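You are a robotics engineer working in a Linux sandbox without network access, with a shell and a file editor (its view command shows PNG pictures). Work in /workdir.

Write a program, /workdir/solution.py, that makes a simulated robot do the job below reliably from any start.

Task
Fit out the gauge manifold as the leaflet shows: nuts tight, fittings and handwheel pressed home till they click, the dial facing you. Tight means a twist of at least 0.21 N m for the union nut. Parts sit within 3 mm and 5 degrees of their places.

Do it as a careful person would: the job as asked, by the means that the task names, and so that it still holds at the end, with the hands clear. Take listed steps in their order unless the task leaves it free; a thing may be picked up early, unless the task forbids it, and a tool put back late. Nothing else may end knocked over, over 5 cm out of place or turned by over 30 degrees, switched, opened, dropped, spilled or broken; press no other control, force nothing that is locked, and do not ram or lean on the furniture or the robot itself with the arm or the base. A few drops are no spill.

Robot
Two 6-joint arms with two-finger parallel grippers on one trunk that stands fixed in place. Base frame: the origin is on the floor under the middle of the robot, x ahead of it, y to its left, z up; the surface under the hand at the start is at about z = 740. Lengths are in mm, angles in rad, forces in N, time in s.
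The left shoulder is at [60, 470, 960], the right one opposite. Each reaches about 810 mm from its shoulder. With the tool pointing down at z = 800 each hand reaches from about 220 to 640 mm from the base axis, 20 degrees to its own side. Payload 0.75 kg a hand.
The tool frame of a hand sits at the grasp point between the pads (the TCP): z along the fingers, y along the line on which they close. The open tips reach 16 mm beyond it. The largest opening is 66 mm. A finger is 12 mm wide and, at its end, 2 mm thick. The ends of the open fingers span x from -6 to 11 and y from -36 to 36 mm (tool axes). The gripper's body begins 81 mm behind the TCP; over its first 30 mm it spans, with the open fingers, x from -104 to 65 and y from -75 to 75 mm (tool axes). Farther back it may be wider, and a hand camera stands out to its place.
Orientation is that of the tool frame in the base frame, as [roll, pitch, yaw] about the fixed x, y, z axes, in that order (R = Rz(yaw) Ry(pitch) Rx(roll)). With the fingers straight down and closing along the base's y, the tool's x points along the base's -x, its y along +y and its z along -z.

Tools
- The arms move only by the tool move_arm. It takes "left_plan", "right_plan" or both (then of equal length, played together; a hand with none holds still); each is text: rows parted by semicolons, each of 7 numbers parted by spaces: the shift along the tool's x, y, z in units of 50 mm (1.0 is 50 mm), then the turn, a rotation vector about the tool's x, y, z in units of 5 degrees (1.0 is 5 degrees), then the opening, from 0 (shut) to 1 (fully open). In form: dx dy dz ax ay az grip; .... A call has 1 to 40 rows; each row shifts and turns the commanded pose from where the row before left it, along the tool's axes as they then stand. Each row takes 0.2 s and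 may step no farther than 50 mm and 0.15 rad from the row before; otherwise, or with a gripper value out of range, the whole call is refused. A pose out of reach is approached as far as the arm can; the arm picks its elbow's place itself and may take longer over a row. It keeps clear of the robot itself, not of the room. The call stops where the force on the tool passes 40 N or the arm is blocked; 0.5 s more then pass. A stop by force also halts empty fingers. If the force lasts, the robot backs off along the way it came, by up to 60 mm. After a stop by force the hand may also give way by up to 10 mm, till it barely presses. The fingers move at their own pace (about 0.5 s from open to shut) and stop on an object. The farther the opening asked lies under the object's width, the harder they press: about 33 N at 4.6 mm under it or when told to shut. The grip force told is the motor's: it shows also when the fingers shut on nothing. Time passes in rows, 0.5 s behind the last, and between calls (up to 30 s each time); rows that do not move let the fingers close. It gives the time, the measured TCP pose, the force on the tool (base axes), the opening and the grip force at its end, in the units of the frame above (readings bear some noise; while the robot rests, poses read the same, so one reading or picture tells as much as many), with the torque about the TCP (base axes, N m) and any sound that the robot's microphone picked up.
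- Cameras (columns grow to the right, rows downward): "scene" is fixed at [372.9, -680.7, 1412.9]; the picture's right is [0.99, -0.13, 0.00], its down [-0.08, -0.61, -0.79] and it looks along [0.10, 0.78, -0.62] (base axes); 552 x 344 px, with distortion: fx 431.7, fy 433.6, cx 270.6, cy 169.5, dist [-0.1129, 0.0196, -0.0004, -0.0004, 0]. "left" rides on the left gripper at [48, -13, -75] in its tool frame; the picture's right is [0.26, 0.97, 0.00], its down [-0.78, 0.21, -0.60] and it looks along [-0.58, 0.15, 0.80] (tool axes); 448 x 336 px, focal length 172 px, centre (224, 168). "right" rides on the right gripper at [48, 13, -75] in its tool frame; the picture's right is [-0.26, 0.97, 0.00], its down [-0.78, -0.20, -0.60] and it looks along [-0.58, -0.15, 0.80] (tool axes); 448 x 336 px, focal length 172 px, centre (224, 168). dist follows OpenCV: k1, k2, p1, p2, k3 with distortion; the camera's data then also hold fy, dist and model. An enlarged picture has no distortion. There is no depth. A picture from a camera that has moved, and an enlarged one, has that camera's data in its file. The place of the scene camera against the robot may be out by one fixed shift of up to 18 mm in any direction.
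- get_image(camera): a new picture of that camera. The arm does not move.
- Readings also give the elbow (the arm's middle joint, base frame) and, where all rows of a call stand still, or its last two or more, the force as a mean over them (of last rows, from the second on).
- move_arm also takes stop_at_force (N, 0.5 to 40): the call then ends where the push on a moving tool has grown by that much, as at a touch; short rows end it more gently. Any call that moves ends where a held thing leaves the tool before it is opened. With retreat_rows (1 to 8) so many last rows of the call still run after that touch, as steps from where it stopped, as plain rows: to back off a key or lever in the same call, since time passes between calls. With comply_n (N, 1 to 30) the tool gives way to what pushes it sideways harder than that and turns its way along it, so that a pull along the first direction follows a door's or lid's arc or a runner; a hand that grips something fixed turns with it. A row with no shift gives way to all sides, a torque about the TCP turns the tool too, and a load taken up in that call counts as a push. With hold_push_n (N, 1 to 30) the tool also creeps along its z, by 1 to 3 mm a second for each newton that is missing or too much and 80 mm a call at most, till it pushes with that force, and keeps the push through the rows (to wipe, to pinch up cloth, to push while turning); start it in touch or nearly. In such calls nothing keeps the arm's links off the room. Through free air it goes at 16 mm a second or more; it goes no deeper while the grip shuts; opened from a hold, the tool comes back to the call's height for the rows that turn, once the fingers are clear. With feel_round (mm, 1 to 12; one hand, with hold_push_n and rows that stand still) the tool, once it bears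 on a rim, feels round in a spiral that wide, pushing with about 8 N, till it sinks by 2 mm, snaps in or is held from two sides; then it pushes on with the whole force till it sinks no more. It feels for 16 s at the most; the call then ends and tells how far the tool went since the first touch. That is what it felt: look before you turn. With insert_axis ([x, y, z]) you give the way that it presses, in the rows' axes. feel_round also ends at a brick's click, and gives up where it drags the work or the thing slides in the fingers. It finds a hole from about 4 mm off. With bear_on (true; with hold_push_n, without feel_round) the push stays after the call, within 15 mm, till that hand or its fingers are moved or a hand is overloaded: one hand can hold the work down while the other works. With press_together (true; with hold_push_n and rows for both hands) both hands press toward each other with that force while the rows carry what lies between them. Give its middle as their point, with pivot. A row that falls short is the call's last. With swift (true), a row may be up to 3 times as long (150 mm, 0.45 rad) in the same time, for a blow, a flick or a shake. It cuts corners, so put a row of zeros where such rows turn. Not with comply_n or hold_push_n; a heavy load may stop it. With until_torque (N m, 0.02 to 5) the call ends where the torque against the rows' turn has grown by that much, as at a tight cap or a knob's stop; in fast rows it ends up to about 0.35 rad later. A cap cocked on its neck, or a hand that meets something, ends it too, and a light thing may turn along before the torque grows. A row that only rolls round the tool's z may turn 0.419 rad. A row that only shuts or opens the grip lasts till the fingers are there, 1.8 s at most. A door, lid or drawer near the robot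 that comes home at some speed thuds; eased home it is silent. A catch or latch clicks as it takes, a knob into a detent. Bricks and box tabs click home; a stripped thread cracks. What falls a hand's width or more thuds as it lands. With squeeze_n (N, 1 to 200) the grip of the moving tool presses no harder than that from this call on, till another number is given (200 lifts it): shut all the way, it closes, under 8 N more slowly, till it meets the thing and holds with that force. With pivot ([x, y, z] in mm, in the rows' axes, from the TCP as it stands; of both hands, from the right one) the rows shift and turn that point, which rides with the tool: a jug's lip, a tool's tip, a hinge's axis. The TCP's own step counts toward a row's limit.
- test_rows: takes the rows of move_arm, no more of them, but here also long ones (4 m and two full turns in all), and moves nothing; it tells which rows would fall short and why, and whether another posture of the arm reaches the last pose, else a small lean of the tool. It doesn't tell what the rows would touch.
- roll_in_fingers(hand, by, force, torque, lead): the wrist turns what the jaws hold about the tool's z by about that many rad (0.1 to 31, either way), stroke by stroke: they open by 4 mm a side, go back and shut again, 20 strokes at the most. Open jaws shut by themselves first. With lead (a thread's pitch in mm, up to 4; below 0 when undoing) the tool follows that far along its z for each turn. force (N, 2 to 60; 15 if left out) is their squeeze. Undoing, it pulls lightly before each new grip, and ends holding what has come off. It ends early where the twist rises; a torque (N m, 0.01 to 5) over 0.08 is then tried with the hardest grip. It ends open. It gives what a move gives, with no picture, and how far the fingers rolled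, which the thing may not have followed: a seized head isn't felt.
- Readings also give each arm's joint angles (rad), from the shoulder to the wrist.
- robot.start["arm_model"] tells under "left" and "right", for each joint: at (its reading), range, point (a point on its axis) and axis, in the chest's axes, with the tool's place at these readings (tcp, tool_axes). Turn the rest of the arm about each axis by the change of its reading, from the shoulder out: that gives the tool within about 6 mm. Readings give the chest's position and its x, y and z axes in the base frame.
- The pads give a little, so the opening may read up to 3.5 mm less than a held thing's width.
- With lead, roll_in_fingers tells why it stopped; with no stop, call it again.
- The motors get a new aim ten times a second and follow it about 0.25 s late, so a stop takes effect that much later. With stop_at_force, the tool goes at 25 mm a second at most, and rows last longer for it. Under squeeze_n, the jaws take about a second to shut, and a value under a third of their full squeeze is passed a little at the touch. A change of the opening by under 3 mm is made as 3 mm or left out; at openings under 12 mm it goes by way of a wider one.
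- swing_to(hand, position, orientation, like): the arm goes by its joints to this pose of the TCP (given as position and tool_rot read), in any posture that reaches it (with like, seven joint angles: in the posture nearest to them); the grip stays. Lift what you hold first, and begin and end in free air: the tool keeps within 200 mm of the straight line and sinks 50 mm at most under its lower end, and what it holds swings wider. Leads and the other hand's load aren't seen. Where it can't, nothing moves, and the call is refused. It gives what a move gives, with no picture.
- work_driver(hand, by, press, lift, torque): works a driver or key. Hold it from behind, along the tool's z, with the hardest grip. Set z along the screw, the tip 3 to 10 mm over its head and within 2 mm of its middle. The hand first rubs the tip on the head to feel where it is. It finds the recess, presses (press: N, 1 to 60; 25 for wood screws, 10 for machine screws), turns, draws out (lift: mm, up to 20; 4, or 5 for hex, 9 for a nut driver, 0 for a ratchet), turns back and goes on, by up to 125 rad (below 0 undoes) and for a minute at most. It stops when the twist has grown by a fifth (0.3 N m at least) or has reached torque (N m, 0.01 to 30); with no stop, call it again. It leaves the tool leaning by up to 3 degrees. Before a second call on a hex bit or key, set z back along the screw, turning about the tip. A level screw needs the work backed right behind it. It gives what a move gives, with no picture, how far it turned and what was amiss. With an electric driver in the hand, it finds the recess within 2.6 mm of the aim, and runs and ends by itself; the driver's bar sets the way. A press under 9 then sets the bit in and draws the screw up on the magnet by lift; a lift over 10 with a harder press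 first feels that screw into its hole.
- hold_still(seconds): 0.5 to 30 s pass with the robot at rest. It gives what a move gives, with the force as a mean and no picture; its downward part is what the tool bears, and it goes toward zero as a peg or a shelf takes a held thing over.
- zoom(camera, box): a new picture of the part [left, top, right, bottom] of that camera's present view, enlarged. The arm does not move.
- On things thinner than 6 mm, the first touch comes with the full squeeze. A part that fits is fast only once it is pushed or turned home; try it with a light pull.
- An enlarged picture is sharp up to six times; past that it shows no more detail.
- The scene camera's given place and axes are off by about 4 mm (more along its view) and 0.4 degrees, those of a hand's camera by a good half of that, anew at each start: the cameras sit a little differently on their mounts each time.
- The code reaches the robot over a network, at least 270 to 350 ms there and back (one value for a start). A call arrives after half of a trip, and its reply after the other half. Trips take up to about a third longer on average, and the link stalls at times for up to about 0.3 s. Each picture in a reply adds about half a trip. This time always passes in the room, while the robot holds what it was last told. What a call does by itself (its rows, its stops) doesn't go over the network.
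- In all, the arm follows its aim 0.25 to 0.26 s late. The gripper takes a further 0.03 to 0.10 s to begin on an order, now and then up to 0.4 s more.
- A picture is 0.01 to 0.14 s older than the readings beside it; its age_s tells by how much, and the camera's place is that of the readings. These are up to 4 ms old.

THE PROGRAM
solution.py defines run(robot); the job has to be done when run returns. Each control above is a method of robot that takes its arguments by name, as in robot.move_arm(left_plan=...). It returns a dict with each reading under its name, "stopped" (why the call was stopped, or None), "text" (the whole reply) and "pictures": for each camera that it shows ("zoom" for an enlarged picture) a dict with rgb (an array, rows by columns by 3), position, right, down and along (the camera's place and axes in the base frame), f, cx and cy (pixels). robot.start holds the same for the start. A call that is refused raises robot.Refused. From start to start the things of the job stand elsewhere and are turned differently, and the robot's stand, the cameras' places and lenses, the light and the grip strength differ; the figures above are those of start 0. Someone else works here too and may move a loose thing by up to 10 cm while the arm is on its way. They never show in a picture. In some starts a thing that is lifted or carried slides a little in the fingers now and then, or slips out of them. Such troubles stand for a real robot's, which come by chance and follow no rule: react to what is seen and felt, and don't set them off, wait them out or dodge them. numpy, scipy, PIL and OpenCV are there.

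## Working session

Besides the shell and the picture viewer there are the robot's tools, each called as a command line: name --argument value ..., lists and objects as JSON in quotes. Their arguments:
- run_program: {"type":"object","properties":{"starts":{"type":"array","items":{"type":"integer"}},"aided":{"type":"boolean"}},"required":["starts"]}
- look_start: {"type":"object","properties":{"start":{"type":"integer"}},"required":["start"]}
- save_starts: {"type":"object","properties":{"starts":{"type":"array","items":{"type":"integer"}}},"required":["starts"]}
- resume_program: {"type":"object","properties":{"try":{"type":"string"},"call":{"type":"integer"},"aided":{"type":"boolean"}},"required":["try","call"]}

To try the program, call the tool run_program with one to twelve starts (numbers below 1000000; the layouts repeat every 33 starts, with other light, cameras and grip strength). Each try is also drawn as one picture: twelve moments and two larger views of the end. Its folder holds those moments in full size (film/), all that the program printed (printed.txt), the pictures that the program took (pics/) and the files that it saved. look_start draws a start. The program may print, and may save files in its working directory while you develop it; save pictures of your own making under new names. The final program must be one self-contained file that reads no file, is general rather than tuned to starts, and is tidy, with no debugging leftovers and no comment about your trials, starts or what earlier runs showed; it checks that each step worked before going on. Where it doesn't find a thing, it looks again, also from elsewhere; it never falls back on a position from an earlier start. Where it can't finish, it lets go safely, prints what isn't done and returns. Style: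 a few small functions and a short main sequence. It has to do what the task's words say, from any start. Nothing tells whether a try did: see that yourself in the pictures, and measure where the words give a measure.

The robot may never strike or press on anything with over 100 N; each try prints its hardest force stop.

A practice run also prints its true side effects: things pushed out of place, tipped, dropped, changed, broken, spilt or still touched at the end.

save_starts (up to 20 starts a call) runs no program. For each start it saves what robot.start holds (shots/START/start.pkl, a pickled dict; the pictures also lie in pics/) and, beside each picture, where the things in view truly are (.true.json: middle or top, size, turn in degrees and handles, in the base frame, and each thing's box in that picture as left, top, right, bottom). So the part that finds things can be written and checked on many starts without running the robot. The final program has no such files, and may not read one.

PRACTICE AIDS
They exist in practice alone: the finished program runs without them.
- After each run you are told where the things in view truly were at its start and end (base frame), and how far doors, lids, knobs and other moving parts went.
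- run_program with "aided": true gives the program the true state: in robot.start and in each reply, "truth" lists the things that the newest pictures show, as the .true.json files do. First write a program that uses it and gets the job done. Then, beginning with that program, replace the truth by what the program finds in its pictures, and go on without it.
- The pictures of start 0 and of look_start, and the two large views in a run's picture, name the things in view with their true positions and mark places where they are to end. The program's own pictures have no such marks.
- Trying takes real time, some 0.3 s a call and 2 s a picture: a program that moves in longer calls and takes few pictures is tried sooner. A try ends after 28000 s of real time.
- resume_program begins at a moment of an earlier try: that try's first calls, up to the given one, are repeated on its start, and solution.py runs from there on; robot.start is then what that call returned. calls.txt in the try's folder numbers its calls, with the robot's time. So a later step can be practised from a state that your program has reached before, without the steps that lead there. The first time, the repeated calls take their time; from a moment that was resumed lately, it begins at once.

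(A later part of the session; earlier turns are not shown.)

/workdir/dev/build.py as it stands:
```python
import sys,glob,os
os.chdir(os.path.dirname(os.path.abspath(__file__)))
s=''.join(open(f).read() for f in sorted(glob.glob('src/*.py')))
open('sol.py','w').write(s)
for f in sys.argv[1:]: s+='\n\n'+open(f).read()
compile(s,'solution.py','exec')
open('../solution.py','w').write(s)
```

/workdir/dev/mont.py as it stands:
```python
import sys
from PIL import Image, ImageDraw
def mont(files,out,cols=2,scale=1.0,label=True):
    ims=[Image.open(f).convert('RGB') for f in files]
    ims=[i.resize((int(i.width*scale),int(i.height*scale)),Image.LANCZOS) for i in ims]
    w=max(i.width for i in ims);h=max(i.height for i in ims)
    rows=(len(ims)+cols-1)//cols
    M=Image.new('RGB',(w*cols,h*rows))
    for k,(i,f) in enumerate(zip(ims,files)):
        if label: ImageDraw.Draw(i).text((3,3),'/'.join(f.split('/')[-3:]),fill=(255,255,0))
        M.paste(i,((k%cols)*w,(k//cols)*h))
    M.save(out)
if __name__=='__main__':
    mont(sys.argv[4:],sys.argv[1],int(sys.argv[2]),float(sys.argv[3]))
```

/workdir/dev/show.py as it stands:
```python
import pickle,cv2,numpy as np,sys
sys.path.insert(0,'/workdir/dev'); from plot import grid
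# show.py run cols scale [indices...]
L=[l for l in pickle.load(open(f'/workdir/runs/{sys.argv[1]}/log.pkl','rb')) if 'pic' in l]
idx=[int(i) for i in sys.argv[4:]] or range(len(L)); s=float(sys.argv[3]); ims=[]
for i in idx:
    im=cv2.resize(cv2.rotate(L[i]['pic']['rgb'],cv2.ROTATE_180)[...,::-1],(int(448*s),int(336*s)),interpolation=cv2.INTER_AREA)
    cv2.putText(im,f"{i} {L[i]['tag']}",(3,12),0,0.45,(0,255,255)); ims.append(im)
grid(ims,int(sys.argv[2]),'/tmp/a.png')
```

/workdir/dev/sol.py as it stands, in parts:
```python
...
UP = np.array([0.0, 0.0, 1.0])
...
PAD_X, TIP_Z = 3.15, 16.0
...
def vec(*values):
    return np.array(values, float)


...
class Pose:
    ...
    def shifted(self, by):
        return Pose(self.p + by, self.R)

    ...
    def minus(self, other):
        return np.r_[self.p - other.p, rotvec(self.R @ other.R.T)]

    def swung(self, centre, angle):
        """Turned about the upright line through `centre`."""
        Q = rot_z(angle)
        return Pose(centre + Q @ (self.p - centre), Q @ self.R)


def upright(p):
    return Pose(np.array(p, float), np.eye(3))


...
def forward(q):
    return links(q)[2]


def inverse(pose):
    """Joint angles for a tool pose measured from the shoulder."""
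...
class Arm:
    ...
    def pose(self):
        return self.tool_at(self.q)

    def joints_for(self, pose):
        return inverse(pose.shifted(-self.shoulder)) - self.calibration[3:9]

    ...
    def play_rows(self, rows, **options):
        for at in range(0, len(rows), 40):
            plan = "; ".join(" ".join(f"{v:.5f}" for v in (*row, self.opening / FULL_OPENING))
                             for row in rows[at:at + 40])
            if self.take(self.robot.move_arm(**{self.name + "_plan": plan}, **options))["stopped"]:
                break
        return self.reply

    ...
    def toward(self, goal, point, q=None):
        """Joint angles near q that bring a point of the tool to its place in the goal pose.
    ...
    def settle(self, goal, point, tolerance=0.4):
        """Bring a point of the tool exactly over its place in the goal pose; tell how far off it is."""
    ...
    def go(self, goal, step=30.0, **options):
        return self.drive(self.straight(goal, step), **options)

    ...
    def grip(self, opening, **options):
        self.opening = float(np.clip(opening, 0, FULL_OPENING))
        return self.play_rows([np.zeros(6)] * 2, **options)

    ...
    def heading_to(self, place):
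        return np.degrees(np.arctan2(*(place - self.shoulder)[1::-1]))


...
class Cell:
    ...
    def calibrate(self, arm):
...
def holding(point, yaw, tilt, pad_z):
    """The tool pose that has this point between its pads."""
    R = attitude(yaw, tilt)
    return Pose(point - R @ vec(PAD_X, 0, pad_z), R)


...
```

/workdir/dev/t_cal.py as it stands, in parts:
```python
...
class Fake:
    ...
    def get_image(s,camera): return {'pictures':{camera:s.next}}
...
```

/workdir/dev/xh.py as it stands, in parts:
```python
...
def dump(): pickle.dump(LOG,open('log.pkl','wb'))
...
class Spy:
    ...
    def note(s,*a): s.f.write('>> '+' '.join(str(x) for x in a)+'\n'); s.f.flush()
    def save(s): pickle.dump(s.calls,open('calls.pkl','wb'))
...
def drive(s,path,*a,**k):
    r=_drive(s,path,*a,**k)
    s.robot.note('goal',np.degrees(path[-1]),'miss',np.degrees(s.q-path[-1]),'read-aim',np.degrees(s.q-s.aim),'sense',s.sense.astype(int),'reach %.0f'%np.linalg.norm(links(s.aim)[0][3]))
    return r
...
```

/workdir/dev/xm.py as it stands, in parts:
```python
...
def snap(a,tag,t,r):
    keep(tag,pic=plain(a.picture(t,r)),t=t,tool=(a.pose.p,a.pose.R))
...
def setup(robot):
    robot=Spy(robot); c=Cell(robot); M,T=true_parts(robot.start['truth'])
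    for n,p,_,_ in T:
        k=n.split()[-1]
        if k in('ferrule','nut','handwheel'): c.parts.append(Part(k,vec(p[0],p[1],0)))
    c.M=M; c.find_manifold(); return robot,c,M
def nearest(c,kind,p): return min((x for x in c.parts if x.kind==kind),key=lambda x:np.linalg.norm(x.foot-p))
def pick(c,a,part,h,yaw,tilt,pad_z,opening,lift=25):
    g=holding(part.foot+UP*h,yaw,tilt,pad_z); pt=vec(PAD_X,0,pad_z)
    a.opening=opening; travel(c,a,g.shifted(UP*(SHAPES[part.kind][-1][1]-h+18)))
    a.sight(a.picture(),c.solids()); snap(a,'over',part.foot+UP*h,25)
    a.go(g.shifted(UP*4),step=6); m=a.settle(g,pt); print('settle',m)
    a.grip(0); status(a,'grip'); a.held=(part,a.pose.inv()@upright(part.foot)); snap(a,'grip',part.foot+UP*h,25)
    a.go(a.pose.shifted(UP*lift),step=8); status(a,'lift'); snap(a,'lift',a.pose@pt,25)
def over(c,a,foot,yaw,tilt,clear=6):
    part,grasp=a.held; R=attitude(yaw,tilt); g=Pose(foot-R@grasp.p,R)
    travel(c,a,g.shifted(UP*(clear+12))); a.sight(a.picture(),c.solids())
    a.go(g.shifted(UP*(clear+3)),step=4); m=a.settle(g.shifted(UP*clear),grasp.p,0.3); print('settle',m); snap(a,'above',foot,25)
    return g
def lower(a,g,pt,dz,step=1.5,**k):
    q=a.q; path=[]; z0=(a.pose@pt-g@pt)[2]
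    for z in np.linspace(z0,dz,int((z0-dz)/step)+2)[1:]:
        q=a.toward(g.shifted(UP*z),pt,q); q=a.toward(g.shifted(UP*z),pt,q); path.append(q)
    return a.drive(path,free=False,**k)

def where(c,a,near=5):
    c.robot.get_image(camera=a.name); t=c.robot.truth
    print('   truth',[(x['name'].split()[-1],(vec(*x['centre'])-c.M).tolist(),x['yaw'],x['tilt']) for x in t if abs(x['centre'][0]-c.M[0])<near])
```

run_program --starts '[6]' --aided true

```text
start 6: the program ran to its end; ended at 271 s after 90 calls; force stops 0; side effects: manifold nut is still touched; picture: runs/013_start6/film.png
truly, at the start (base frame, mm): sealing ferrule middle [505.0, 42.0, 746.0], turned -94.0 degrees; sealing ferrule middle [475.0, 118.0, 746.0], turned 54.0 degrees; sealing ferrule middle [431.0, -76.0, 746.0], turned -143.0 degrees; sealing ferrule middle [404.0, -162.0, 746.0], turned -110.0 degrees; union nut middle [296.0, 97.0, 749.0], turned -69.0 degrees; dial gauge middle [570.0, -140.0, 792.0], turned -90.0 degrees; union nut middle [649.0, -186.0, 749.0], turned -71.0 degrees; vacuum sensor middle [570.0, 0.0, 792.0], turned -90.0 degrees; union nut middle [557.0, -327.0, 749.0], turned 169.0 degrees; vent fitting middle [570.0, -210.0, 779.0], turned -90.0 degrees; union nut middle [398.0, -301.0, 749.0], turned -172.0 degrees; hose nozzle middle [570.0, -70.0, 783.0], turned -90.0 degrees; valve handwheel middle [310.0, -130.0, 752.0], turned -114.0 degrees
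truly, at the end (base frame, mm): sealing ferrule middle [505.0, 42.0, 746.0], turned -94.0 degrees; sealing ferrule middle [475.0, 118.0, 746.0], turned 54.0 degrees; sealing ferrule middle [431.0, -76.0, 746.0], turned -143.0 degrees; sealing ferrule middle [461.0, -178.0, 798.0], turned -116.0 degrees; union nut middle [296.0, 97.0, 749.0], turned -69.0 degrees; dial gauge middle [570.0, -140.0, 792.0], turned -90.0 degrees; union nut middle [649.0, -186.0, 749.0], turned -71.0 degrees; vacuum sensor middle [570.0, 0.0, 792.0], turned -90.0 degrees; union nut middle [557.0, -327.0, 749.0], turned 169.0 degrees; vent fitting middle [570.0, -210.0, 779.0], turned -90.0 degrees; union nut middle [460.0, -178.0, 800.0], turned -127.0 degrees; hose nozzle middle [570.0, -70.0, 783.0], turned -90.0 degrees; valve handwheel middle [310.0, -130.0, 752.0], turned -114.0 degrees; leaflet middle [829.0, -213.0, 873.0], turned -82.0 degrees
red: t61.5 p[  4.22 -75.66  74.89] w15.0 F[-17.46, -10.28, 11.87] T[0.07, -0.18, 0.0] g33.4 None
foot [ 1.22  1.69 -3.9 ]
lowered: t62.9 p[  4.19 -75.69  74.73] w15.0 F[-8.31, -4.29, 16.8] T[-0.25, 0.51, -0.07] g32.8 None
foot [ 1.18  1.66 -4.07]
lowered: t64.4 p[  4.41 -75.48  74.29] w15.0 F[-17.89, -11.33, 20.49] T[0.16, -0.05, -0.04] g33.0 None
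foot [ 1.35  1.83 -4.5 ]
   truth [('ferrule', [1.0, -78.0, 58.0], -116.0, 1)]
settle [-0.25  0.22  0.23]
grip: t89.9 p[ -61.41 -200.81   19.44] w30.3 F[-4.75, -3.05, 2.0] T[0.14, -0.18, 0.01] g33.3 None
lift: t92.3 p[ -61.6  -200.33   44.93] w30.3 F[-1.2, -0.4, -8.5] T[0.2, -0.3, -0.06] g33.0 None
settle [-0.04 -0.02  0.52]
foot [-0.9  -0.22 -4.35]
foot [-0.59 -0.63 -4.38]
foot [-0.34 -0.47 -4.3 ]
   truth [('ferrule', [1.0, -78.0, 58.0], -116.0, 1), ('nut', [0.0, -78.0, 61.0], -163.0, 0)]
roll: t175.4 p[  0.86 -82.87  59.3 ] w66.0 F[7.5, 4.64, 1.02] T[-0.27, 0.21, 0.04] g0.0 it turns too hard, or the strokes slip, at about 0.22 N m
   truth [('ferrule', [1.0, -78.0, 58.0], -116.0, 1), ('nut', [0.0, -78.0, 60.0], -87.0, 0)]
ingers rolled: 3.805
strokes: 4
stopped: it turns too hard, or the strokes slip, at about 0.22 N m
roll: t219.3 p[  7.12 -82.8   53.59] w45.2 F[-2.83, -5.9, -2.51] T[0.11, -0.54, 0.18] g14.6 the grip shut on nothing
   truth [('ferrule', [1.0, -78.0, 58.0], -116.0, 1), ('nut', [0.0, -78.0, 60.0], -128.0, 0)]
.0001, 1.0]]
fingers rolled: 0.698
strokes: 1
stopped: the grip shut on nothing
roll: t222.2 p[  6.93 -82.63  53.85] w44.9 F[7.72, 1.79, 0.8] T[0.35, 0.22, 0.17] g16.7 the jaws are shut, and hold nothing
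   truth [('ferrule', [1.0, -78.0, 58.0], -116.0, 1), ('nut', [0.0, -78.0, 60.0], -128.0, 0)]
1.0]]
fingers rolled: 0.0
strokes: 0
stopped: the jaws are shut, and hold nothing
roll: t259.7 p[  2.77 -76.87  52.71] w65.8 F[-7.1, -4.9, -0.5] T[0.22, -0.3, -0.01] g0.1 the force on the tool changed by as much as was asked; the commanded pose is now the measured one
   truth [('ferrule', [1.0, -78.0, 58.0], -116.0, 1), ('nut', [0.0, -78.0, 60.0], -127.0, 0)]
topped: the force on the tool changed by as much as was asked; the commanded pose is now the measured one
fingers rolled: 0.017
strokes: 1
roll: t269.7 p[  7.91 -81.18  53.67] w43.7 F[3.84, -0.93, -0.41] T[-0.34, -0.27, 0.14] g13.5 the jaws are shut, and hold nothing
   truth [('ferrule', [1.0, -78.0, 58.0], -116.0, 1), ('nut', [0.0, -78.0, 60.0], -127.0, 0)]
1.0]]
fingers rolled: 0.0
strokes: 0
stopped: the jaws are shut, and hold nothing
```

```bash
cd /workdir; head -c 1900 runs/013_start6/printed.txt; grep -A24 'roll_in' runs/013_start6/spy.txt | grep -v '^left\|^chest\|^right_\(pos\|tool\|elbow\|joint\)' | cut -c1-300 | head -30
```

```text
settle [-0.02  0.15  0.28]
grip: t43.4 p[-52.96 -60.91  22.77] w15.0 F[0.08, 0.61, 2.92] T[0.07, -0.23, 0.05] g33.0 None
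lift: t45.8 p[-52.49 -61.03  45.24] w15.0 F[-0.6, -0.2, -7.2] T[0.31, -0.2, 0.0] g32.5 None
settle [ 0.08 -0.1   0.73]
foot [ 0.55  0.42 -1.25]
lowered: t58.6 p[  3.58 -76.41  76.94] w15.0 F[1.46, 1.96, 8.3] T[-0.22, 0.36, -0.09] g33.1 None
foot [ 0.67  0.96 -1.86]
lowered: t60.1 p[  3.8  -76.39  76.76] w15.0 F[-1.65, 0.81, 11.44] T[-0.32, 0.39, 0.0] g33.1 None
foot [ 0.9   1.   -2.05]
lowered: t61.5 p[  4.22 -75.66  74.89] w15.0 F[-17.46, -10.28, 11.87] T[0.07, -0.18, 0.0] g33.4 None
foot [ 1.22  1.69 -3.9 ]
lowered: t62.9 p[  4.19 -75.69  74.73] w15.0 F[-8.31, -4.29, 16.8] T[-0.25, 0.51, -0.07] g32.8 None
foot [ 1.18  1.66 -4.07]
lowered: t64.4 p[  4.41 -75.48  74.29] w15.0 F[-17.89, -11.33, 20.49] T[0.16, -0.05, -0.04] g33.0 None
foot [ 1.35  1.83 -4.5 ]
   truth [('ferrule', [1.0, -78.0, 58.0], -116.0, 1)]
settle [-0.25  0.22  0.23]
grip: t89.9 p[ -61.41 -200.81   19.44] w30.3 F[-4.75, -3.05, 2.0] T[0.14, -0.18, 0.01] g33.3 None
lift: t92.3 p[ -61.6  -200.33   44.93] w30.3 F[-1.2, -0.4, -8.5] T[0.2, -0.3, -0.06] g33.0 None
settle [-0.04 -0.02  0.52]
foot [-0.9  -0.22 -4.35]
foot [-0.59 -0.63 -4.38]
foot [-0.34 -0.47 -4.3 ]
   truth [('ferrule', [1.0, -78.0, 58.0], -116.0, 1), ('nut', [0.0, -78.0, 61.0], -163.0, 0)]
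roll: t175.4 p[  0.86 -82.87  59.3 ] w66.0 F[7.5, 4.64, 1.02] T[-0.27, 0.21, 0.04] g0.0 it turns too hard, or the strokes slip, at about 0.22 N m
   truth [('ferrule', [1.0, -78.0, 58.0], -116.0, 1), ('nut', [0.0, -78.0, 60.0], -87.0, 0)]
ingers rolled: 3.805
strokes: 4
stopped: it turns too hard, or the strokes slip, at about 0.22 N m
roll: t219.3 p[  7.12 -82.8   53.59] w45.2 F[-2.83, -5.9, -2.51] T[0.11, -0.54, 0.18] g14.6 the grip shut on nothing
   truth [('ferrule', [1.0, -78.0, 58.0], -116.0, 1), ('nut', [0.0, -78.0, 60.0], -12#80 roll_in_fingers {'hand': 'right', 'by': 6.0, 'force': 15, 'torque': 0.3, 'lead': 1.5}
t: 175.4
right_wrist_force: [7.3, 4.8, -0.2]
right_mean force: [7.5, 4.64, 1.02]
right_ft_torque: [-0.27, 0.21, 0.04]
right_grip_width: 66.0
right_finger_force: 0.0
fingers rolled: 3.805
strokes: 4
stopped: it turns too hard, or the strokes slip, at about 0.22 N m
--
#82 roll_in_fingers {'hand': 'right', 'by': 6.0, 'force': 15, 'torque': 0.3, 'lead': 1.5}
t: 219.3
right_wrist_force: [-2.6, -5.9, -2.4]
right_mean force: [-2.83, -5.9, -2.51]
right_ft_torque: [0.11, -0.54, 0.18]
right_grip_width: 45.2
right_finger_force: 14.6
fingers rolled: 0.698
strokes: 1
stopped: the grip shut on nothing
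--
#84 roll_in_fingers {'hand': 'right', 'by': 6.0, 'force': 15, 'torque': 0.3, 'lead': 1.5}
t: 222.2
right_wrist_force: [6.6, 0.6, -0.3]
right_mean force: [7.72, 1.79, 0.8]
right_ft_torque: [0.35, 0.22, 0.17]
right_grip_width: 44.9
right_finger_force: 16.7
fingers rolled: 0.0
```

```bash
cd /workdir; grep -v '^left\|^chest\|^right\|^t:\|^>> goal' runs/013_start6/spy.txt | cut -c1-200 | sed -n '28,75p'
```

```text
#27 move_arm {'right_plan': '2 rows'}
>> grip: t43.4 p[-52.96 -60.91  22.77] w15.0 F[0.08, 0.61, 2.92] T[0.07, -0.23, 0.05] g33.0 None
#28 zoom {'camera': 'right', 'box': [167, 94, 281, 180]}
#29 move_arm {'right_plan': '5 rows'}
>> lift: t45.8 p[-52.49 -61.03  45.24] w15.0 F[-0.6, -0.2, -7.2] T[0.31, -0.2, 0.0] g32.5 None
#30 zoom {'camera': 'right', 'box': [165, 94, 279, 180]}
>> travel room 15.817347811729661 8
#31 move_arm {'right_plan': '9 rows'}
#32 get_image {'camera': 'right'}
#33 move_arm {'right_plan': '3 rows'}
#34 move_arm {'right_plan': '2 rows'}
#35 move_arm {'right_plan': '2 rows'}
#36 move_arm {'right_plan': '2 rows'}
#37 zoom {'camera': 'right', 'box': [172, 90, 276, 168]}
#38 move_arm {'right_plan': '6 rows'}
#39 move_arm {'right_plan': '3 rows'}
>> lowered: t58.6 p[  3.58 -76.41  76.94] w15.0 F[1.46, 1.96, 8.3] T[-0.22, 0.36, -0.09] g33.1 None
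#40 move_arm {'right_plan': '3 rows'}
>> lowered: t60.1 p[  3.8  -76.39  76.76] w15.0 F[-1.65, 0.81, 11.44] T[-0.32, 0.39, 0.0] g33.1 None
#41 move_arm {'right_plan': '3 rows'}
>> lowered: t61.5 p[  4.22 -75.66  74.89] w15.0 F[-17.46, -10.28, 11.87] T[0.07, -0.18, 0.0] g33.4 None
#42 move_arm {'right_plan': '3 rows'}
>> lowered: t62.9 p[  4.19 -75.69  74.73] w15.0 F[-8.31, -4.29, 16.8] T[-0.25, 0.51, -0.07] g32.8 None
#43 move_arm {'right_plan': '3 rows'}
>> lowered: t64.4 p[  4.41 -75.48  74.29] w15.0 F[-17.89, -11.33, 20.49] T[0.16, -0.05, -0.04] g33.0 None
#44 move_arm {'right_plan': '2 rows'}
#45 move_arm {'right_plan': '5 rows'}
#46 zoom {'camera': 'right', 'box': [177, 80, 270, 150]}
#47 get_image {'camera': 'right'}
>> travel room 13.001499789982262 15
#48 move_arm {'right_plan': '16 rows'}
#49 get_image {'camera': 'right'}
#50 zoom {'camera': 'right', 'box': [174, 90, 269, 161]}
#51 move_arm {'right_plan': '6 rows'}
#52 move_arm {'right_plan': '2 rows'}
#53 move_arm {'right_plan': '2 rows'}
#54 move_arm {'right_plan': '2 rows'}
#55 move_arm {'right_plan': '2 rows'}
#56 move_arm {'right_plan': '2 rows'}
#57 move_arm {'right_plan': '2 rows'}
#58 move_arm {'right_plan': '2 rows'}
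#59 move_arm {'right_plan': '2 rows'}
#60 move_arm {'right_plan': '2 rows'}
#61 move_arm {'right_plan': '2 rows'}
>> grip: t89.9 p[ -61.41 -200.81   19.44] w30.3 F[-4.75, -3.05, 2.0] T[0.14, -0.18, 0.01] g33.3 None
#62 zoom {'camera': 'right', 'box': [164, 102, 282, 190]}
#63 move_arm {'right_plan': '5 rows'}
>> lift: t92.3 p[ -61.6  -200.33   44.93] w30.3 F[-1.2, -0.4, -8.5] T[0.2, -0.3, -0.06] g33.0 None
```

```bash
cd /workdir; ls runs/004_start0/pics runs/003_start0/pics | grep png | tr '\n' ' '; python3 dev/show.py 013_start6 4 0.75 3 4 9
```

```text
000_left.png 000_right.png 000_scene.png 001_zoom.png 002_zoom.png 003_zoom.png 004_zoom.png 005_zoom.png 006_zoom.png 007_zoom.png 008_zoom.png 009_zoom.png 010_zoom.png 012_zoom.png 013_zoom.png 014_zoom.png 000_left.png 000_right.png 000_scene.png 022_zoom.png 023_left.png 029_zoom.png 
```

View /tmp/a.png

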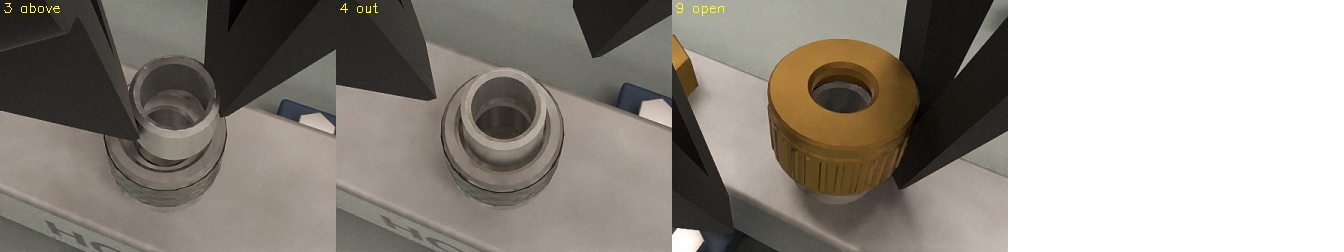

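```bash
cd /workdir; ls runs/002_start0/pics | grep png | tr '\n' ' '; python3 dev/mont.py /tmp/a.png 5 0.55 runs/004_start0/pics/0{01,02,03,04,05,06,07,08,09,10}_zoom.png 2>/dev/null || python3 dev/mont.py /tmp/a.png 5 0.55 runs/003_start0/pics/0{01,02,03,04,05,06,07,08,09,10}_zoom.png
```

```text
000_left.png 000_right.png 000_scene.png 001_zoom.png 002_zoom.png 
```

View /tmp/a.png

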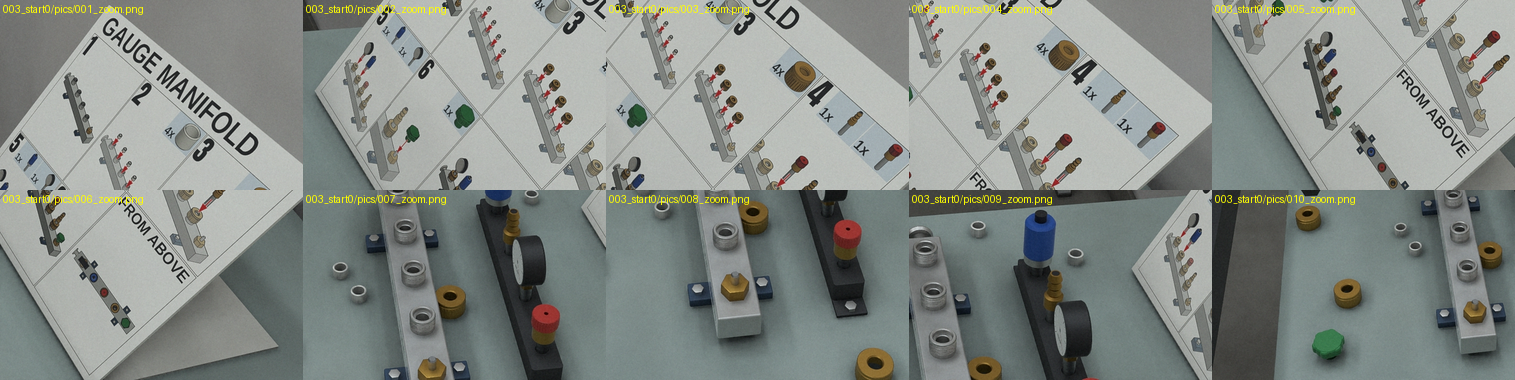

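```bash
cd /workdir; cat >> dev/xm.py <<'E'
def extra(a): return ' '.join(l for l in a.reply['text'].split('\n') if not l.startswith(('left','right','chest','t:')))
def stroke(c,a,centre,y0,y1,tilt,pad_z,torque=None,step=6):
    pt=vec(PAD_X,0,pad_z); g=holding(centre,y0,tilt,pad_z)
    m=a.settle(g,pt,0.6)
    a.grip(0); w=a.width; p0=a.pose
    n=int(abs(y1-y0)/step)+1
    path=[a.joints_for(p0.swung(centre,np.radians(y1-y0)*k/n)) for k in range(1,n+1)]
    a.drive(path,free=False,rest=2,**({'until_torque':torque} if torque else {}))
    r=a.reply; lag=np.degrees(a.q-a.aim); turned=np.degrees(a.pose.minus(p0)[5])
    a.robot.note('stroke',m,'w',w,'turned %.1f'%turned,'lag',lag,'off',a.pose@pt-centre,'T',r[a.name+'_ft_torque'],'F',r[a.name+'_wrist_force'],extra(a))
    a.grip(40); return turned
def back(c,a,centre,y0,tilt,pad_z,step=7):
    p0=a.pose; ya=np.degrees(np.arctan2(-p0.R[0,1],p0.R[1,1])); d=(y0-ya+180)%360-180; n=int(abs(d)/step)+1
    a.drive([a.joints_for(holding(centre,ya+d*k/n,tilt,pad_z)) for k in range(1,n+1)])
def nutstate(c,a,y):
    c.robot.get_image(camera=a.name)
    c.robot.note('truth',[(x['name'].split()[-1],(vec(*x['centre'])-c.M).tolist(),x['yaw'],x['tilt']) for x in c.robot.truth if abs(x['centre'][0]-c.M[0])<5 and abs(x['centre'][1]-c.M[1]-y)<5])
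E
cat > dev/e4.py <<'E'
def run(robot):
    robot,c,M=setup(robot); a=c.arms[1]; c.calibrate(a)
    port=vec(0,-78,56); yaw=a.heading_to(port)
    f=nearest(c,'ferrule',vec(-56,-62,0))
    pick(c,a,f,9,a.heading_to(f.foot),0,14,30)
    g=over(c,a,port,yaw,0,3); pt=a.held[1].p
    lower(a,g,pt,-3); a.drive([a.toward(g.shifted(UP*-5),pt)],free=False,rest=2);  print('foot',a.pose@pt-port)
    a.grip(26); a.held=None; f.foot=port-6*UP; a.go(a.pose.shifted(UP*20),step=8); where(c,a)
    a.grip(12); g=holding(port+6*UP,yaw,0,16); pt=vec(PAD_X,0,16); a.go(g.shifted(UP*10),step=3); a.settle(g.shifted(UP*7),pt)
    for k in range(12):
        a.play_rows([vec(0,0,2.5/50,0,0,0)]+[np.zeros(6)]*2); a.aim=inverse(forward(a.aim)@upright([0,0,2.5])); r=a.reply
        robot.note('push',a.pose@pt-g@pt,r['right_mean force'],extra(a))
    a.go(g.shifted(UP*25),step=8); where(c,a); a.grip(40); snap(a,'out',port,25)
    n=nearest(c,'nut',vec(-62,-201,0)); 
    global PAD_X; PAD_X=0.0
    pick(c,a,n,11,a.heading_to(n.foot),0,9,48)
    g=over(c,a,port+6*UP,yaw,0,3); pt=a.held[1].p
    lower(a,g,pt,-11); print('foot',a.pose@pt-port); a.grip(40); a.held=None
    centre=port+UP*(11-4.3)
    for i in range(11):
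        back(c,a,centre,yaw+60,0,9); t=stroke(c,a,centre,yaw+60,yaw-60,0,9,0.5); nutstate(c,a,-78); centre[2]-=0.3
    snap(a,'open',port,30)
    dump(); robot.save()
E
python3 dev/build.py xh.py xm.py e4.py
```

```text
Traceback (most recent call last):
  File "/workdir/dev/build.py", line 6, in <module>
    compile(s,'solution.py','exec')
    ~~~~~~~^^^^^^^^^^^^^^^^^^^^^^^^
  File "solution.py", line 929
SyntaxError: name 'PAD_X' is used prior to global declaration
```

run_program --starts '[6]' --aided true

```text
start 6: the program ran to its end; ended at 226 s after 89 calls; force stops 0; side effects: manifold nut is still touched; picture: runs/014_start6/film.png
truly, at the start (base frame, mm): sealing ferrule middle [505.0, 42.0, 746.0], turned -94.0 degrees; sealing ferrule middle [475.0, 118.0, 746.0], turned 54.0 degrees; sealing ferrule middle [431.0, -76.0, 746.0], turned -143.0 degrees; sealing ferrule middle [404.0, -162.0, 746.0], turned -110.0 degrees; union nut middle [296.0, 97.0, 749.0], turned -69.0 degrees; dial gauge middle [570.0, -140.0, 792.0], turned -90.0 degrees; union nut middle [649.0, -186.0, 749.0], turned -71.0 degrees; vacuum sensor middle [570.0, 0.0, 792.0], turned -90.0 degrees; union nut middle [557.0, -327.0, 749.0], turned 169.0 degrees; vent fitting middle [570.0, -210.0, 779.0], turned -90.0 degrees; union nut middle [398.0, -301.0, 749.0], turned -172.0 degrees; hose nozzle middle [570.0, -70.0, 783.0], turned -90.0 degrees; valve handwheel middle [310.0, -130.0, 752.0], turned -114.0 degrees
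truly, at the end (base frame, mm): sealing ferrule middle [505.0, 42.0, 746.0], turned -94.0 degrees; sealing ferrule middle [475.0, 118.0, 746.0], turned 54.0 degrees; sealing ferrule middle [431.0, -76.0, 746.0], turned -143.0 degrees; sealing ferrule middle [461.0, -177.0, 798.0], turned -117.0 degrees; union nut middle [296.0, 97.0, 749.0], turned -69.0 degrees; dial gauge middle [570.0, -140.0, 792.0], turned -90.0 degrees; union nut middle [649.0, -186.0, 749.0], turned -71.0 degrees; vacuum sensor middle [570.0, 0.0, 792.0], turned -90.0 degrees; union nut middle [557.0, -327.0, 749.0], turned 169.0 degrees; vent fitting middle [570.0, -210.0, 779.0], turned -90.0 degrees; union nut middle [460.0, -178.0, 800.0], turned -55.0 degrees; hose nozzle middle [570.0, -70.0, 783.0], turned -90.0 degrees; valve handwheel middle [310.0, -130.0, 752.0], turned -114.0 degrees; leaflet middle [829.0, -213.0, 873.0], turned -82.0 degrees
.04] g32.8 None
foot [ 0.02  0.1  -2.25]
lowered: t57.2 p[  4.14 -75.41  75.05] w15.0 F[-11.76, -9.05, 9.7] T[0.0, 0.11, 0.01] g32.4 None
foot [ 1.27  0.75 -3.29]
lowered: t58.7 p[  4.07 -75.26  74.49] w15.0 F[-4.91, -3.54, 13.31] T[-0.17, 0.31, -0.11] g32.7 None
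foot [ 1.2   0.89 -3.85]
lowered: t60.1 p[  4.24 -75.17  74.3 ] w15.0 F[-2.68, -2.96, 19.38] T[-0.3, 0.57, -0.09] g32.8 None
foot [ 1.39  0.99 -4.04]
lowered: t61.6 p[  4.26 -75.15  73.87] w15.0 F[-17.71, -12.95, 21.27] T[0.0, -0.12, 0.01] g33.0 None
foot [ 1.35  0.97 -4.46]
   truth [('ferrule', [1.0, -77.0, 58.0], -117.0, 2)]
settle [ 0.31 -0.05 -0.37]
grip: t83.2 p[ -62.26 -200.53   20.34] w30.3 F[0.09, -0.73, 5.15] T[0.0, -0.1, 0.1] g33.1 None
lift: t85.5 p[ -61.31 -200.32   46.63] w30.3 F[-1.5, -0.5, -7.4] T[0.2, -0.31, 0.02] g32.8 None
settle [ 0.34 -0.44 -0.17]
foot [ 0.52  0.23 -1.63]
foot [-0.01 -0.24 -4.69]
foot [ 0.2  -0.07 -5.05]
   truth [('ferrule', [1.0, -77.0, 58.0], -117.0, 2), ('nut', [0.0, -78.0, 61.0], -162.0, 0)]
roll: t140.5 p[ -0.87 -78.49  70.58] w31.3 F[-7.1, -2.0, 0.3] T[0.07, -0.47, 0.04] g12.5 the arm has no room for the strokes
   truth [('ferrule', [1.0, -77.0, 58.0], -117.0, 2), ('nut', [0.0, -78.0, 60.0], 49.0, 0)]
ingers rolled: 2.67
strokes: 5
stopped: the arm has no room for the strokes
roll: t216.8 p[  6.6  -82.58  53.37] w45.1 F[-3.06, -6.03, -2.75] T[0.11, -0.48, 0.06] g12.7 the grip shut on nothing
   truth [('ferrule', [1.0, -77.0, 58.0], -117.0, 2), ('nut', [0.0, -78.0, 60.0], -50.0, 0)]
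.0001, 1.0]]
fingers rolled: 1.763
strokes: 4
stopped: the grip shut on nothing
roll: t219.6 p[  7.45 -80.83  53.34] w42.7 F[4.51, 0.74, -1.89] T[-0.21, -0.4, 0.07] g16.5 the jaws are shut, and hold nothing
   truth [('ferrule', [1.0, -77.0, 58.0], -117.0, 2), ('nut', [0.0, -78.0, 60.0], -55.0, 0)]
1.0]]
fingers rolled: 0.0
strokes: 0
stopped: the jaws are shut, and hold nothing
roll: t222.4 p[  7.45 -80.83  53.34] w42.7 F[4.94, 0.66, -2.39] T[-0.23, -0.33, 0.06] g17.1 the jaws are shut, and hold nothing
   truth [('ferrule', [1.0, -77.0, 58.0], -117.0, 2), ('nut', [0.0, -78.0, 60.0], -55.0, 0)]
1.0]]
fingers rolled: 0.0
strokes: 0
stopped: the jaws are shut, and hold nothing
roll: t225.3 p[  7.45 -80.83  53.34] w42.7 F[4.85, 0.86, -2.38] T[-0.22, -0.35, 0.07] g17.0 the jaws are shut, and hold nothing
   truth [('ferrule', [1.0, -77.0, 58.0], -117.0, 2), ('nut', [0.0, -78.0, 60.0], -55.0, 0)]
1.0]]
fingers rolled: 0.0
strokes: 0
stopped: the jaws are shut, and hold nothing
```

```bash
cd /workdir; grep '>> \(push\|stroke\|truth\)' runs/014_start6/spy.txt | cut -c1-330
```

```text
(no output)
```

```bash
cd /workdir; sed -i "s/    global PAD_X; PAD_X=0.0/    globals()['PAD_X']=0.0/" dev/e4.py; cat > dev/build.py <<'E'
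import sys,glob,os
os.chdir(os.path.dirname(os.path.abspath(__file__)))
s=''.join(open(f).read() for f in sorted(glob.glob('src/*.py')))
open('sol.py','w').write(s)
for f in sys.argv[1:]: s+='\n\n'+open(f).read()
open('../solution.py','w').write(s)
compile(s,'solution.py','exec')
E
python3 dev/build.py xh.py xm.py e4.py
```

```text
(no output)
```

run_program --starts '[6]' --aided true

```text
start 6: the program ran to its end; ended at 300 s after 173 calls; force stops 1, the hardest at 50 N; side effects: none; picture: runs/015_start6/film.png
truly, at the start (base frame, mm): sealing ferrule middle [505.0, 42.0, 746.0], turned -94.0 degrees; sealing ferrule middle [475.0, 118.0, 746.0], turned 54.0 degrees; sealing ferrule middle [431.0, -76.0, 746.0], turned -143.0 degrees; sealing ferrule middle [404.0, -162.0, 746.0], turned -110.0 degrees; union nut middle [296.0, 97.0, 749.0], turned -69.0 degrees; dial gauge middle [570.0, -140.0, 792.0], turned -90.0 degrees; union nut middle [649.0, -186.0, 749.0], turned -71.0 degrees; vacuum sensor middle [570.0, 0.0, 792.0], turned -90.0 degrees; union nut middle [557.0, -327.0, 749.0], turned 169.0 degrees; vent fitting middle [570.0, -210.0, 779.0], turned -90.0 degrees; union nut middle [398.0, -301.0, 749.0], turned -172.0 degrees; hose nozzle middle [570.0, -70.0, 783.0], turned -90.0 degrees; valve handwheel middle [310.0, -130.0, 752.0], turned -114.0 degrees
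truly, at the end (base frame, mm): sealing ferrule middle [505.0, 42.0, 746.0], turned -94.0 degrees; sealing ferrule middle [475.0, 118.0, 746.0], turned 54.0 degrees; sealing ferrule middle [431.0, -76.0, 746.0], turned -143.0 degrees; sealing ferrule middle [461.0, -178.0, 797.0], turned -122.0 degrees; union nut middle [296.0, 97.0, 749.0], turned -69.0 degrees; dial gauge middle [570.0, -140.0, 792.0], turned -90.0 degrees; union nut middle [649.0, -186.0, 749.0], turned -71.0 degrees; vacuum sensor middle [570.0, 0.0, 792.0], turned -90.0 degrees; union nut middle [557.0, -327.0, 749.0], turned 169.0 degrees; vent fitting middle [570.0, -210.0, 779.0], turned -90.0 degrees; union nut middle [460.0, -178.0, 797.0], turned 21.0 degrees; valve handwheel middle [310.0, -130.0, 752.0], turned -114.0 degrees; leaflet middle [829.0, -213.0, 873.0], turned -82.0 degrees
settle [0.74 0.66 0.74]
grip: t47.0 p[-54.05 -60.71  22.16] w15.0 F[0.98, 1.01, 3.07] T[0.03, 0.06, -0.02] g33.4 None
lift: t49.3 p[-54.24 -60.54  47.83] w15.0 F[1.9, 1.1, -7.5] T[0.2, -0.27, 0.01] g33.2 None
settle [0.05 0.52 1.1 ]
foot [-0.54  0.22 -1.74]
   truth [('ferrule', [-1.0, -78.0, 60.0], -116.0, 0)]
   truth [('ferrule', [1.0, -77.0, 58.0], -117.0, 4)]
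settle [0.25 0.27 0.32]
grip: t118.8 p[ -62.12 -201.18   19.73] w30.3 F[-5.62, -3.74, 1.81] T[0.13, -0.14, -0.04] g32.8 None
lift: t121.1 p[ -60.88 -200.55   45.76] w30.3 F[1.2, 0.7, -7.9] T[0.21, -0.3, -0.02] g33.0 None
settle [0.2  0.17 0.29]
foot [-0.29 -0.05 -4.15]
```

```bash
cd /workdir; grep '>> \(push\|stroke\|truth\)' runs/015_start6/spy.txt | cut -c1-330
```

```text
>> push [0.57 0.39 6.8 ] [-3.98, -2.95, 3.24] 
>> push [1.01 0.75 4.37] [-3.27, -3.03, 3.54] 
>> push [1.34 0.92 4.12] [1.53, 0.96, 8.14] 
>> push [2.13 1.57 4.05] [-1.82, -1.07, 8.85] 
>> push [2.72 2.02 3.07] [-1.58, -1.17, 9.65] 
>> push [3.65 2.7  2.37] [-0.14, 0.52, 12.12] 
>> push [3.61 2.71 2.08] [1.9, 1.29, 16.83] 
>> push [3.63 2.69 2.05] [0.76, 0.52, 19.79] 
>> push [3.59 2.7  2.06] [-0.31, 0.13, 22.4] 
>> push [3.91 3.11 1.96] [-2.16, -1.37, 25.97] 
>> push [3.59 2.86 1.73] [-3.94, -2.82, 27.81] 
>> push [3.77 2.94 1.27] [-4.83, -4.15, 32.26] 
>> stroke [ 0.27  0.1  -0.04] w 30.3 turned -120.0 lag [-0.1  -0.28 -0.14  0.07  0.05 -0.42] off [ 0.12  0.16 -0.42] T [0.5, -0.33, 0.02] F [-7.7, -6.9, 1.2] 
>> truth [('ferrule', [1.0, -77.0, 58.0], -117.0, 4), ('nut', [0.0, -78.0, 61.0], 78.0, 0)]
>> stroke [ 0.15 -0.2  -0.73] w 30.3 turned -119.7 lag [-0.19 -0.56  0.26 -0.13  0.19 -0.54] off [0.08 0.07 0.11] T [0.16, -0.11, 0.07] F [-8.4, -6.8, 5.3] 
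>> truth [('ferrule', [1.0, -77.0, 58.0], -117.0, 4), ('nut', [0.0, -78.0, 60.0], -41.0, 0)]
>> stroke [ 0.13  0.17 -0.69] w 30.3 turned -119.9 lag [ 0.27  1.65  0.55  0.17 -0.16 -0.41] off [-0.57 -0.    0.28] T [0.13, -0.38, 0.1] F [-10.7, -6.2, -10.3] 
>> truth [('ferrule', [1.0, -77.0, 58.0], -117.0, 4), ('nut', [0.0, -78.0, 60.0], -161.0, 0)]
>> stroke [0.45 0.38 1.06] w 30.1 turned -119.8 lag [-0.06  2.25 -0.42  0.06  0.35 -0.6 ] off [-0.21  0.11 -1.63] T [0.28, -0.37, 0.1] F [1.5, 1.0, -11.5] 
>> truth [('ferrule', [1.0, -77.0, 58.0], -117.0, 4), ('nut', [0.0, -78.0, 59.0], 79.0, 0)]
>> stroke [-0.44 -0.38 -0.69] w 30.3 turned -119.8 lag [ 0.   -0.44  0.26 -0.3  -0.04 -0.44] off [ 0.2  -0.32  0.18] T [-0.02, 0.06, 0.09] F [-2.9, -2.1, 4.0] 
>> truth [('ferrule', [1.0, -77.0, 58.0], -117.0, 4), ('nut', [0.0, -78.0, 59.0], -40.0, 0)]
>> stroke [ 0.02 -0.16 -0.01] w 30.3 turned -119.4 lag [ 0.31  1.51  0.59 -0.08 -0.53 -0.5 ] off [ 0.   -0.02  0.11] T [-0.2, 0.08, 0.04] F [-0.6, 0.5, -6.7] 
>> truth [('ferrule', [1.0, -77.0, 58.0], -117.0, 4), ('nut', [0.0, -78.0, 58.0], -159.0, 0)]
>> stroke [ 0.26 -0.41  1.36] w 30.1 turned -119.4 lag [ 0.   -0.27 -0.4  -0.3  -0.21 -0.61] off [ 0.13 -0.37 -1.78] T [0.38, -0.36, 0.14] F [0.1, -1.0, 1.6] 
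>> truth [('ferrule', [1.0, -77.0, 57.0], -118.0, 2), ('nut', [0.0, -78.0, 58.0], 81.0, 0)]
>> stroke [ 0.11  0.15 -0.41] w 30.4 turned -56.6 lag [ 0.12 -0.55  0.38 -0.41 -0.13 -0.18] off [-0.24 -0.39  0.73] T [0.15, -0.39, -0.11] F [-7.7, -4.4, 0.5] stopped in row 11 (right hand): the torque grew by the amount asked; the commanded pose is now the measured one
>> truth [('ferrule', [1.0, -77.0, 57.0], -120.0, 0), ('nut', [0.0, -78.0, 57.0], 28.0, 0)]
>> stroke [0.19 0.55 0.74] w 30.6 turned -44.4 lag [ 0.09 -0.68  0.86 -0.56 -0.5  -0.52] off [-5.89 -7.6  -0.65] T [0.2, -0.37, 0.07] F [-8.4, -5.1, 0.5] stopped in row 9 (right hand): the torque grew by the amount asked; the commanded pose is now the measured one
>> truth [('ferrule', [1.0, -77.0, 57.0], -120.0, 0), ('nut', [0.0, -78.0, 57.0], 26.0, 0)]
>> stroke [-0.01  0.17  0.46] w 30.3 turned -26.2 lag [ 0.11 -0.77  1.1  -0.65 -0.77 -0.59] off [-2.71 -7.24 -0.74] T [0.09, -0.48, -0.18] F [-9.2, -6.1, -0.2] stopped in row 6 (right hand): the torque grew by the amount asked; the commanded pose is now the measured one
>> truth [('ferrule', [1.0, -77.0, 57.0], -121.0, 0), ('nut', [0.0, -78.0, 57.0], 24.0, 0)]
>> stroke [ 0.06  0.19 -0.11] w 30.1 turned -87.5 lag [ 0.3  -0.91  1.52 -0.31 -1.25 -1.48] off [-21.56  -7.42   0.33] T [-0.1, 0.31, -0.11] F [-3.9, -4.0, 6.2] stops so far: 1, the hardest at 50 N stopped in row 18 (right hand): the force on the tool passed its limit at 50 N (the readings are from after the stop); the commanded
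>> truth [('ferrule', [1.0, -78.0, 57.0], -122.0, 0), ('nut', [0.0, -78.0, 57.0], 21.0, 0)]
```

```bash
cd /workdir; grep -n 'until_torque' runs/015_start6/spy.txt | cut -c1-80; cat > solution.py <<'E'
import numpy as np
def run(robot):
    out=[]
    for i in range(26):
        r=robot.move_arm(right_plan='0 0 0 0 0 0.7 0; 0 0 0 0 0 0 0; 0 0 0 0 0 0 0')
        y=[(t['yaw'],t['centre'][2]) for t in robot.get_image(camera='right')['truth'] if t['name']=='union nut' and abs(t['centre'][0]-460)<5] if i%2 else ''
        print(i,'%.1f'%np.degrees(r['right_tool_rot'][2]),r['right_position'][:2],r['right_ft_torque'][2],y,r.get('sound') or '',r['stopped'] or '')
        if r['stopped']: break
E
```

```text
1759:#101 move_arm {'right_plan': '23 rows', 'until_torque': 0.5}
1898:#108 move_arm {'right_plan': '23 rows', 'until_torque': 0.5}
2081:#117 move_arm {'right_plan': '23 rows', 'until_torque': 0.5}
2242:#125 move_arm {'right_plan': '23 rows', 'until_torque': 0.5}
2447:#135 move_arm {'right_plan': '23 rows', 'until_torque': 0.5}
2542:#140 move_arm {'right_plan': '23 rows', 'until_torque': 0.5}
2637:#145 move_arm {'right_plan': '23 rows', 'until_torque': 0.5}
2754:#151 move_arm {'right_plan': '23 rows', 'until_torque': 0.5}
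2892:#158 move_arm {'right_plan': '23 rows', 'until_torque': 0.5}
2986:#163 move_arm {'right_plan': '23 rows', 'until_torque': 0.5}
3124:#170 move_arm {'right_plan': '23 rows', 'until_torque': 0.5}
```

resume_program --try "015_start6" --call 150 --aided true

```text
start 6: the program ran to its end; ended at 302 s after 39 calls; force stops 0; side effects: manifold nut is still touched; picture: runs/016_start6/film.png
truly, at the start (base frame, mm): sealing ferrule middle [505.0, 42.0, 746.0], turned -94.0 degrees; sealing ferrule middle [475.0, 118.0, 746.0], turned 54.0 degrees; sealing ferrule middle [431.0, -76.0, 746.0], turned -143.0 degrees; sealing ferrule middle [404.0, -162.0, 746.0], turned -110.0 degrees; union nut middle [296.0, 97.0, 749.0], turned -69.0 degrees; dial gauge middle [570.0, -140.0, 792.0], turned -90.0 degrees; union nut middle [649.0, -186.0, 749.0], turned -71.0 degrees; vacuum sensor middle [570.0, 0.0, 792.0], turned -90.0 degrees; union nut middle [557.0, -327.0, 749.0], turned 169.0 degrees; vent fitting middle [570.0, -210.0, 779.0], turned -90.0 degrees; union nut middle [398.0, -301.0, 749.0], turned -172.0 degrees; hose nozzle middle [570.0, -70.0, 783.0], turned -90.0 degrees; valve handwheel middle [310.0, -130.0, 752.0], turned -114.0 degrees
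truly, at the end (base frame, mm): sealing ferrule middle [505.0, 42.0, 746.0], turned -94.0 degrees; sealing ferrule middle [475.0, 118.0, 746.0], turned 54.0 degrees; sealing ferrule middle [431.0, -76.0, 746.0], turned -143.0 degrees; sealing ferrule middle [461.0, -178.0, 797.0], turned -124.0 degrees; union nut middle [296.0, 97.0, 749.0], turned -69.0 degrees; dial gauge middle [570.0, -140.0, 792.0], turned -90.0 degrees; union nut middle [649.0, -186.0, 749.0], turned -71.0 degrees; vacuum sensor middle [570.0, 0.0, 792.0], turned -90.0 degrees; union nut middle [557.0, -327.0, 749.0], turned 169.0 degrees; vent fitting middle [570.0, -210.0, 779.0], turned -90.0 degrees; union nut middle [460.0, -178.0, 797.0], turned 20.0 degrees; hose nozzle middle [570.0, -70.0, 783.0], turned -90.0 degrees; valve handwheel middle [310.0, -130.0, 752.0], turned -114.0 degrees; leaflet middle [829.0, -213.0, 873.0], turned -82.0 degrees
0 -89.0 [460.7, -178.4] 0.05   
1 -92.3 [460.6, -178.4] 0.1 [(75.0, 798.0)]  
2 -95.7 [460.6, -178.4] 0.09   
3 -99.5 [460.6, -178.4] 0.05 [(68.0, 798.0)]  
4 -102.8 [460.6, -178.4] 0.12   
5 -106.5 [460.7, -178.4] 0.09 [(61.0, 798.0)]  
6 -109.6 [460.7, -178.4] 0.11   
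7 -112.9 [460.8, -178.4] 0.17 [(54.0, 798.0)]  
8 -116.6 [460.7, -178.4] 0.07   
9 -120.0 [460.7, -178.4] 0.16 [(47.0, 797.0)]  
10 -123.2 [460.8, -178.4] 0.26   
11 -127.0 [460.8, -178.4] 0.19 [(40.0, 797.0)]  
12 -130.1 [460.7, -178.5] 0.27   
13 -133.4 [460.7, -178.6] 0.3 [(35.0, 797.0)]  
14 -136.6 [460.7, -178.7] 0.41   
15 -139.6 [460.6, -178.7] 0.43 [(30.0, 797.0)]  
16 -143.3 [460.5, -178.8] 0.4   
17 -146.6 [460.2, -179.2] 0.51 [(26.0, 797.0)]  
18 -150.2 [459.9, -179.4] 0.52   
19 -153.7 [459.1, -179.6] 0.52 [(24.0, 797.0)]  
20 -157.4 [458.6, -179.7] 0.47   
21 -161.7 [457.6, -179.6] 0.23 [(23.0, 797.0)]  
22 -164.8 [456.6, -179.8] 0.42   
23 -168.0 [456.0, -179.7] 0.44 [(22.0, 797.0)]  
24 -171.5 [455.3, -179.7] 0.42   
25 -174.9 [454.8, -179.5] 0.41 [(20.0, 797.0)]
```

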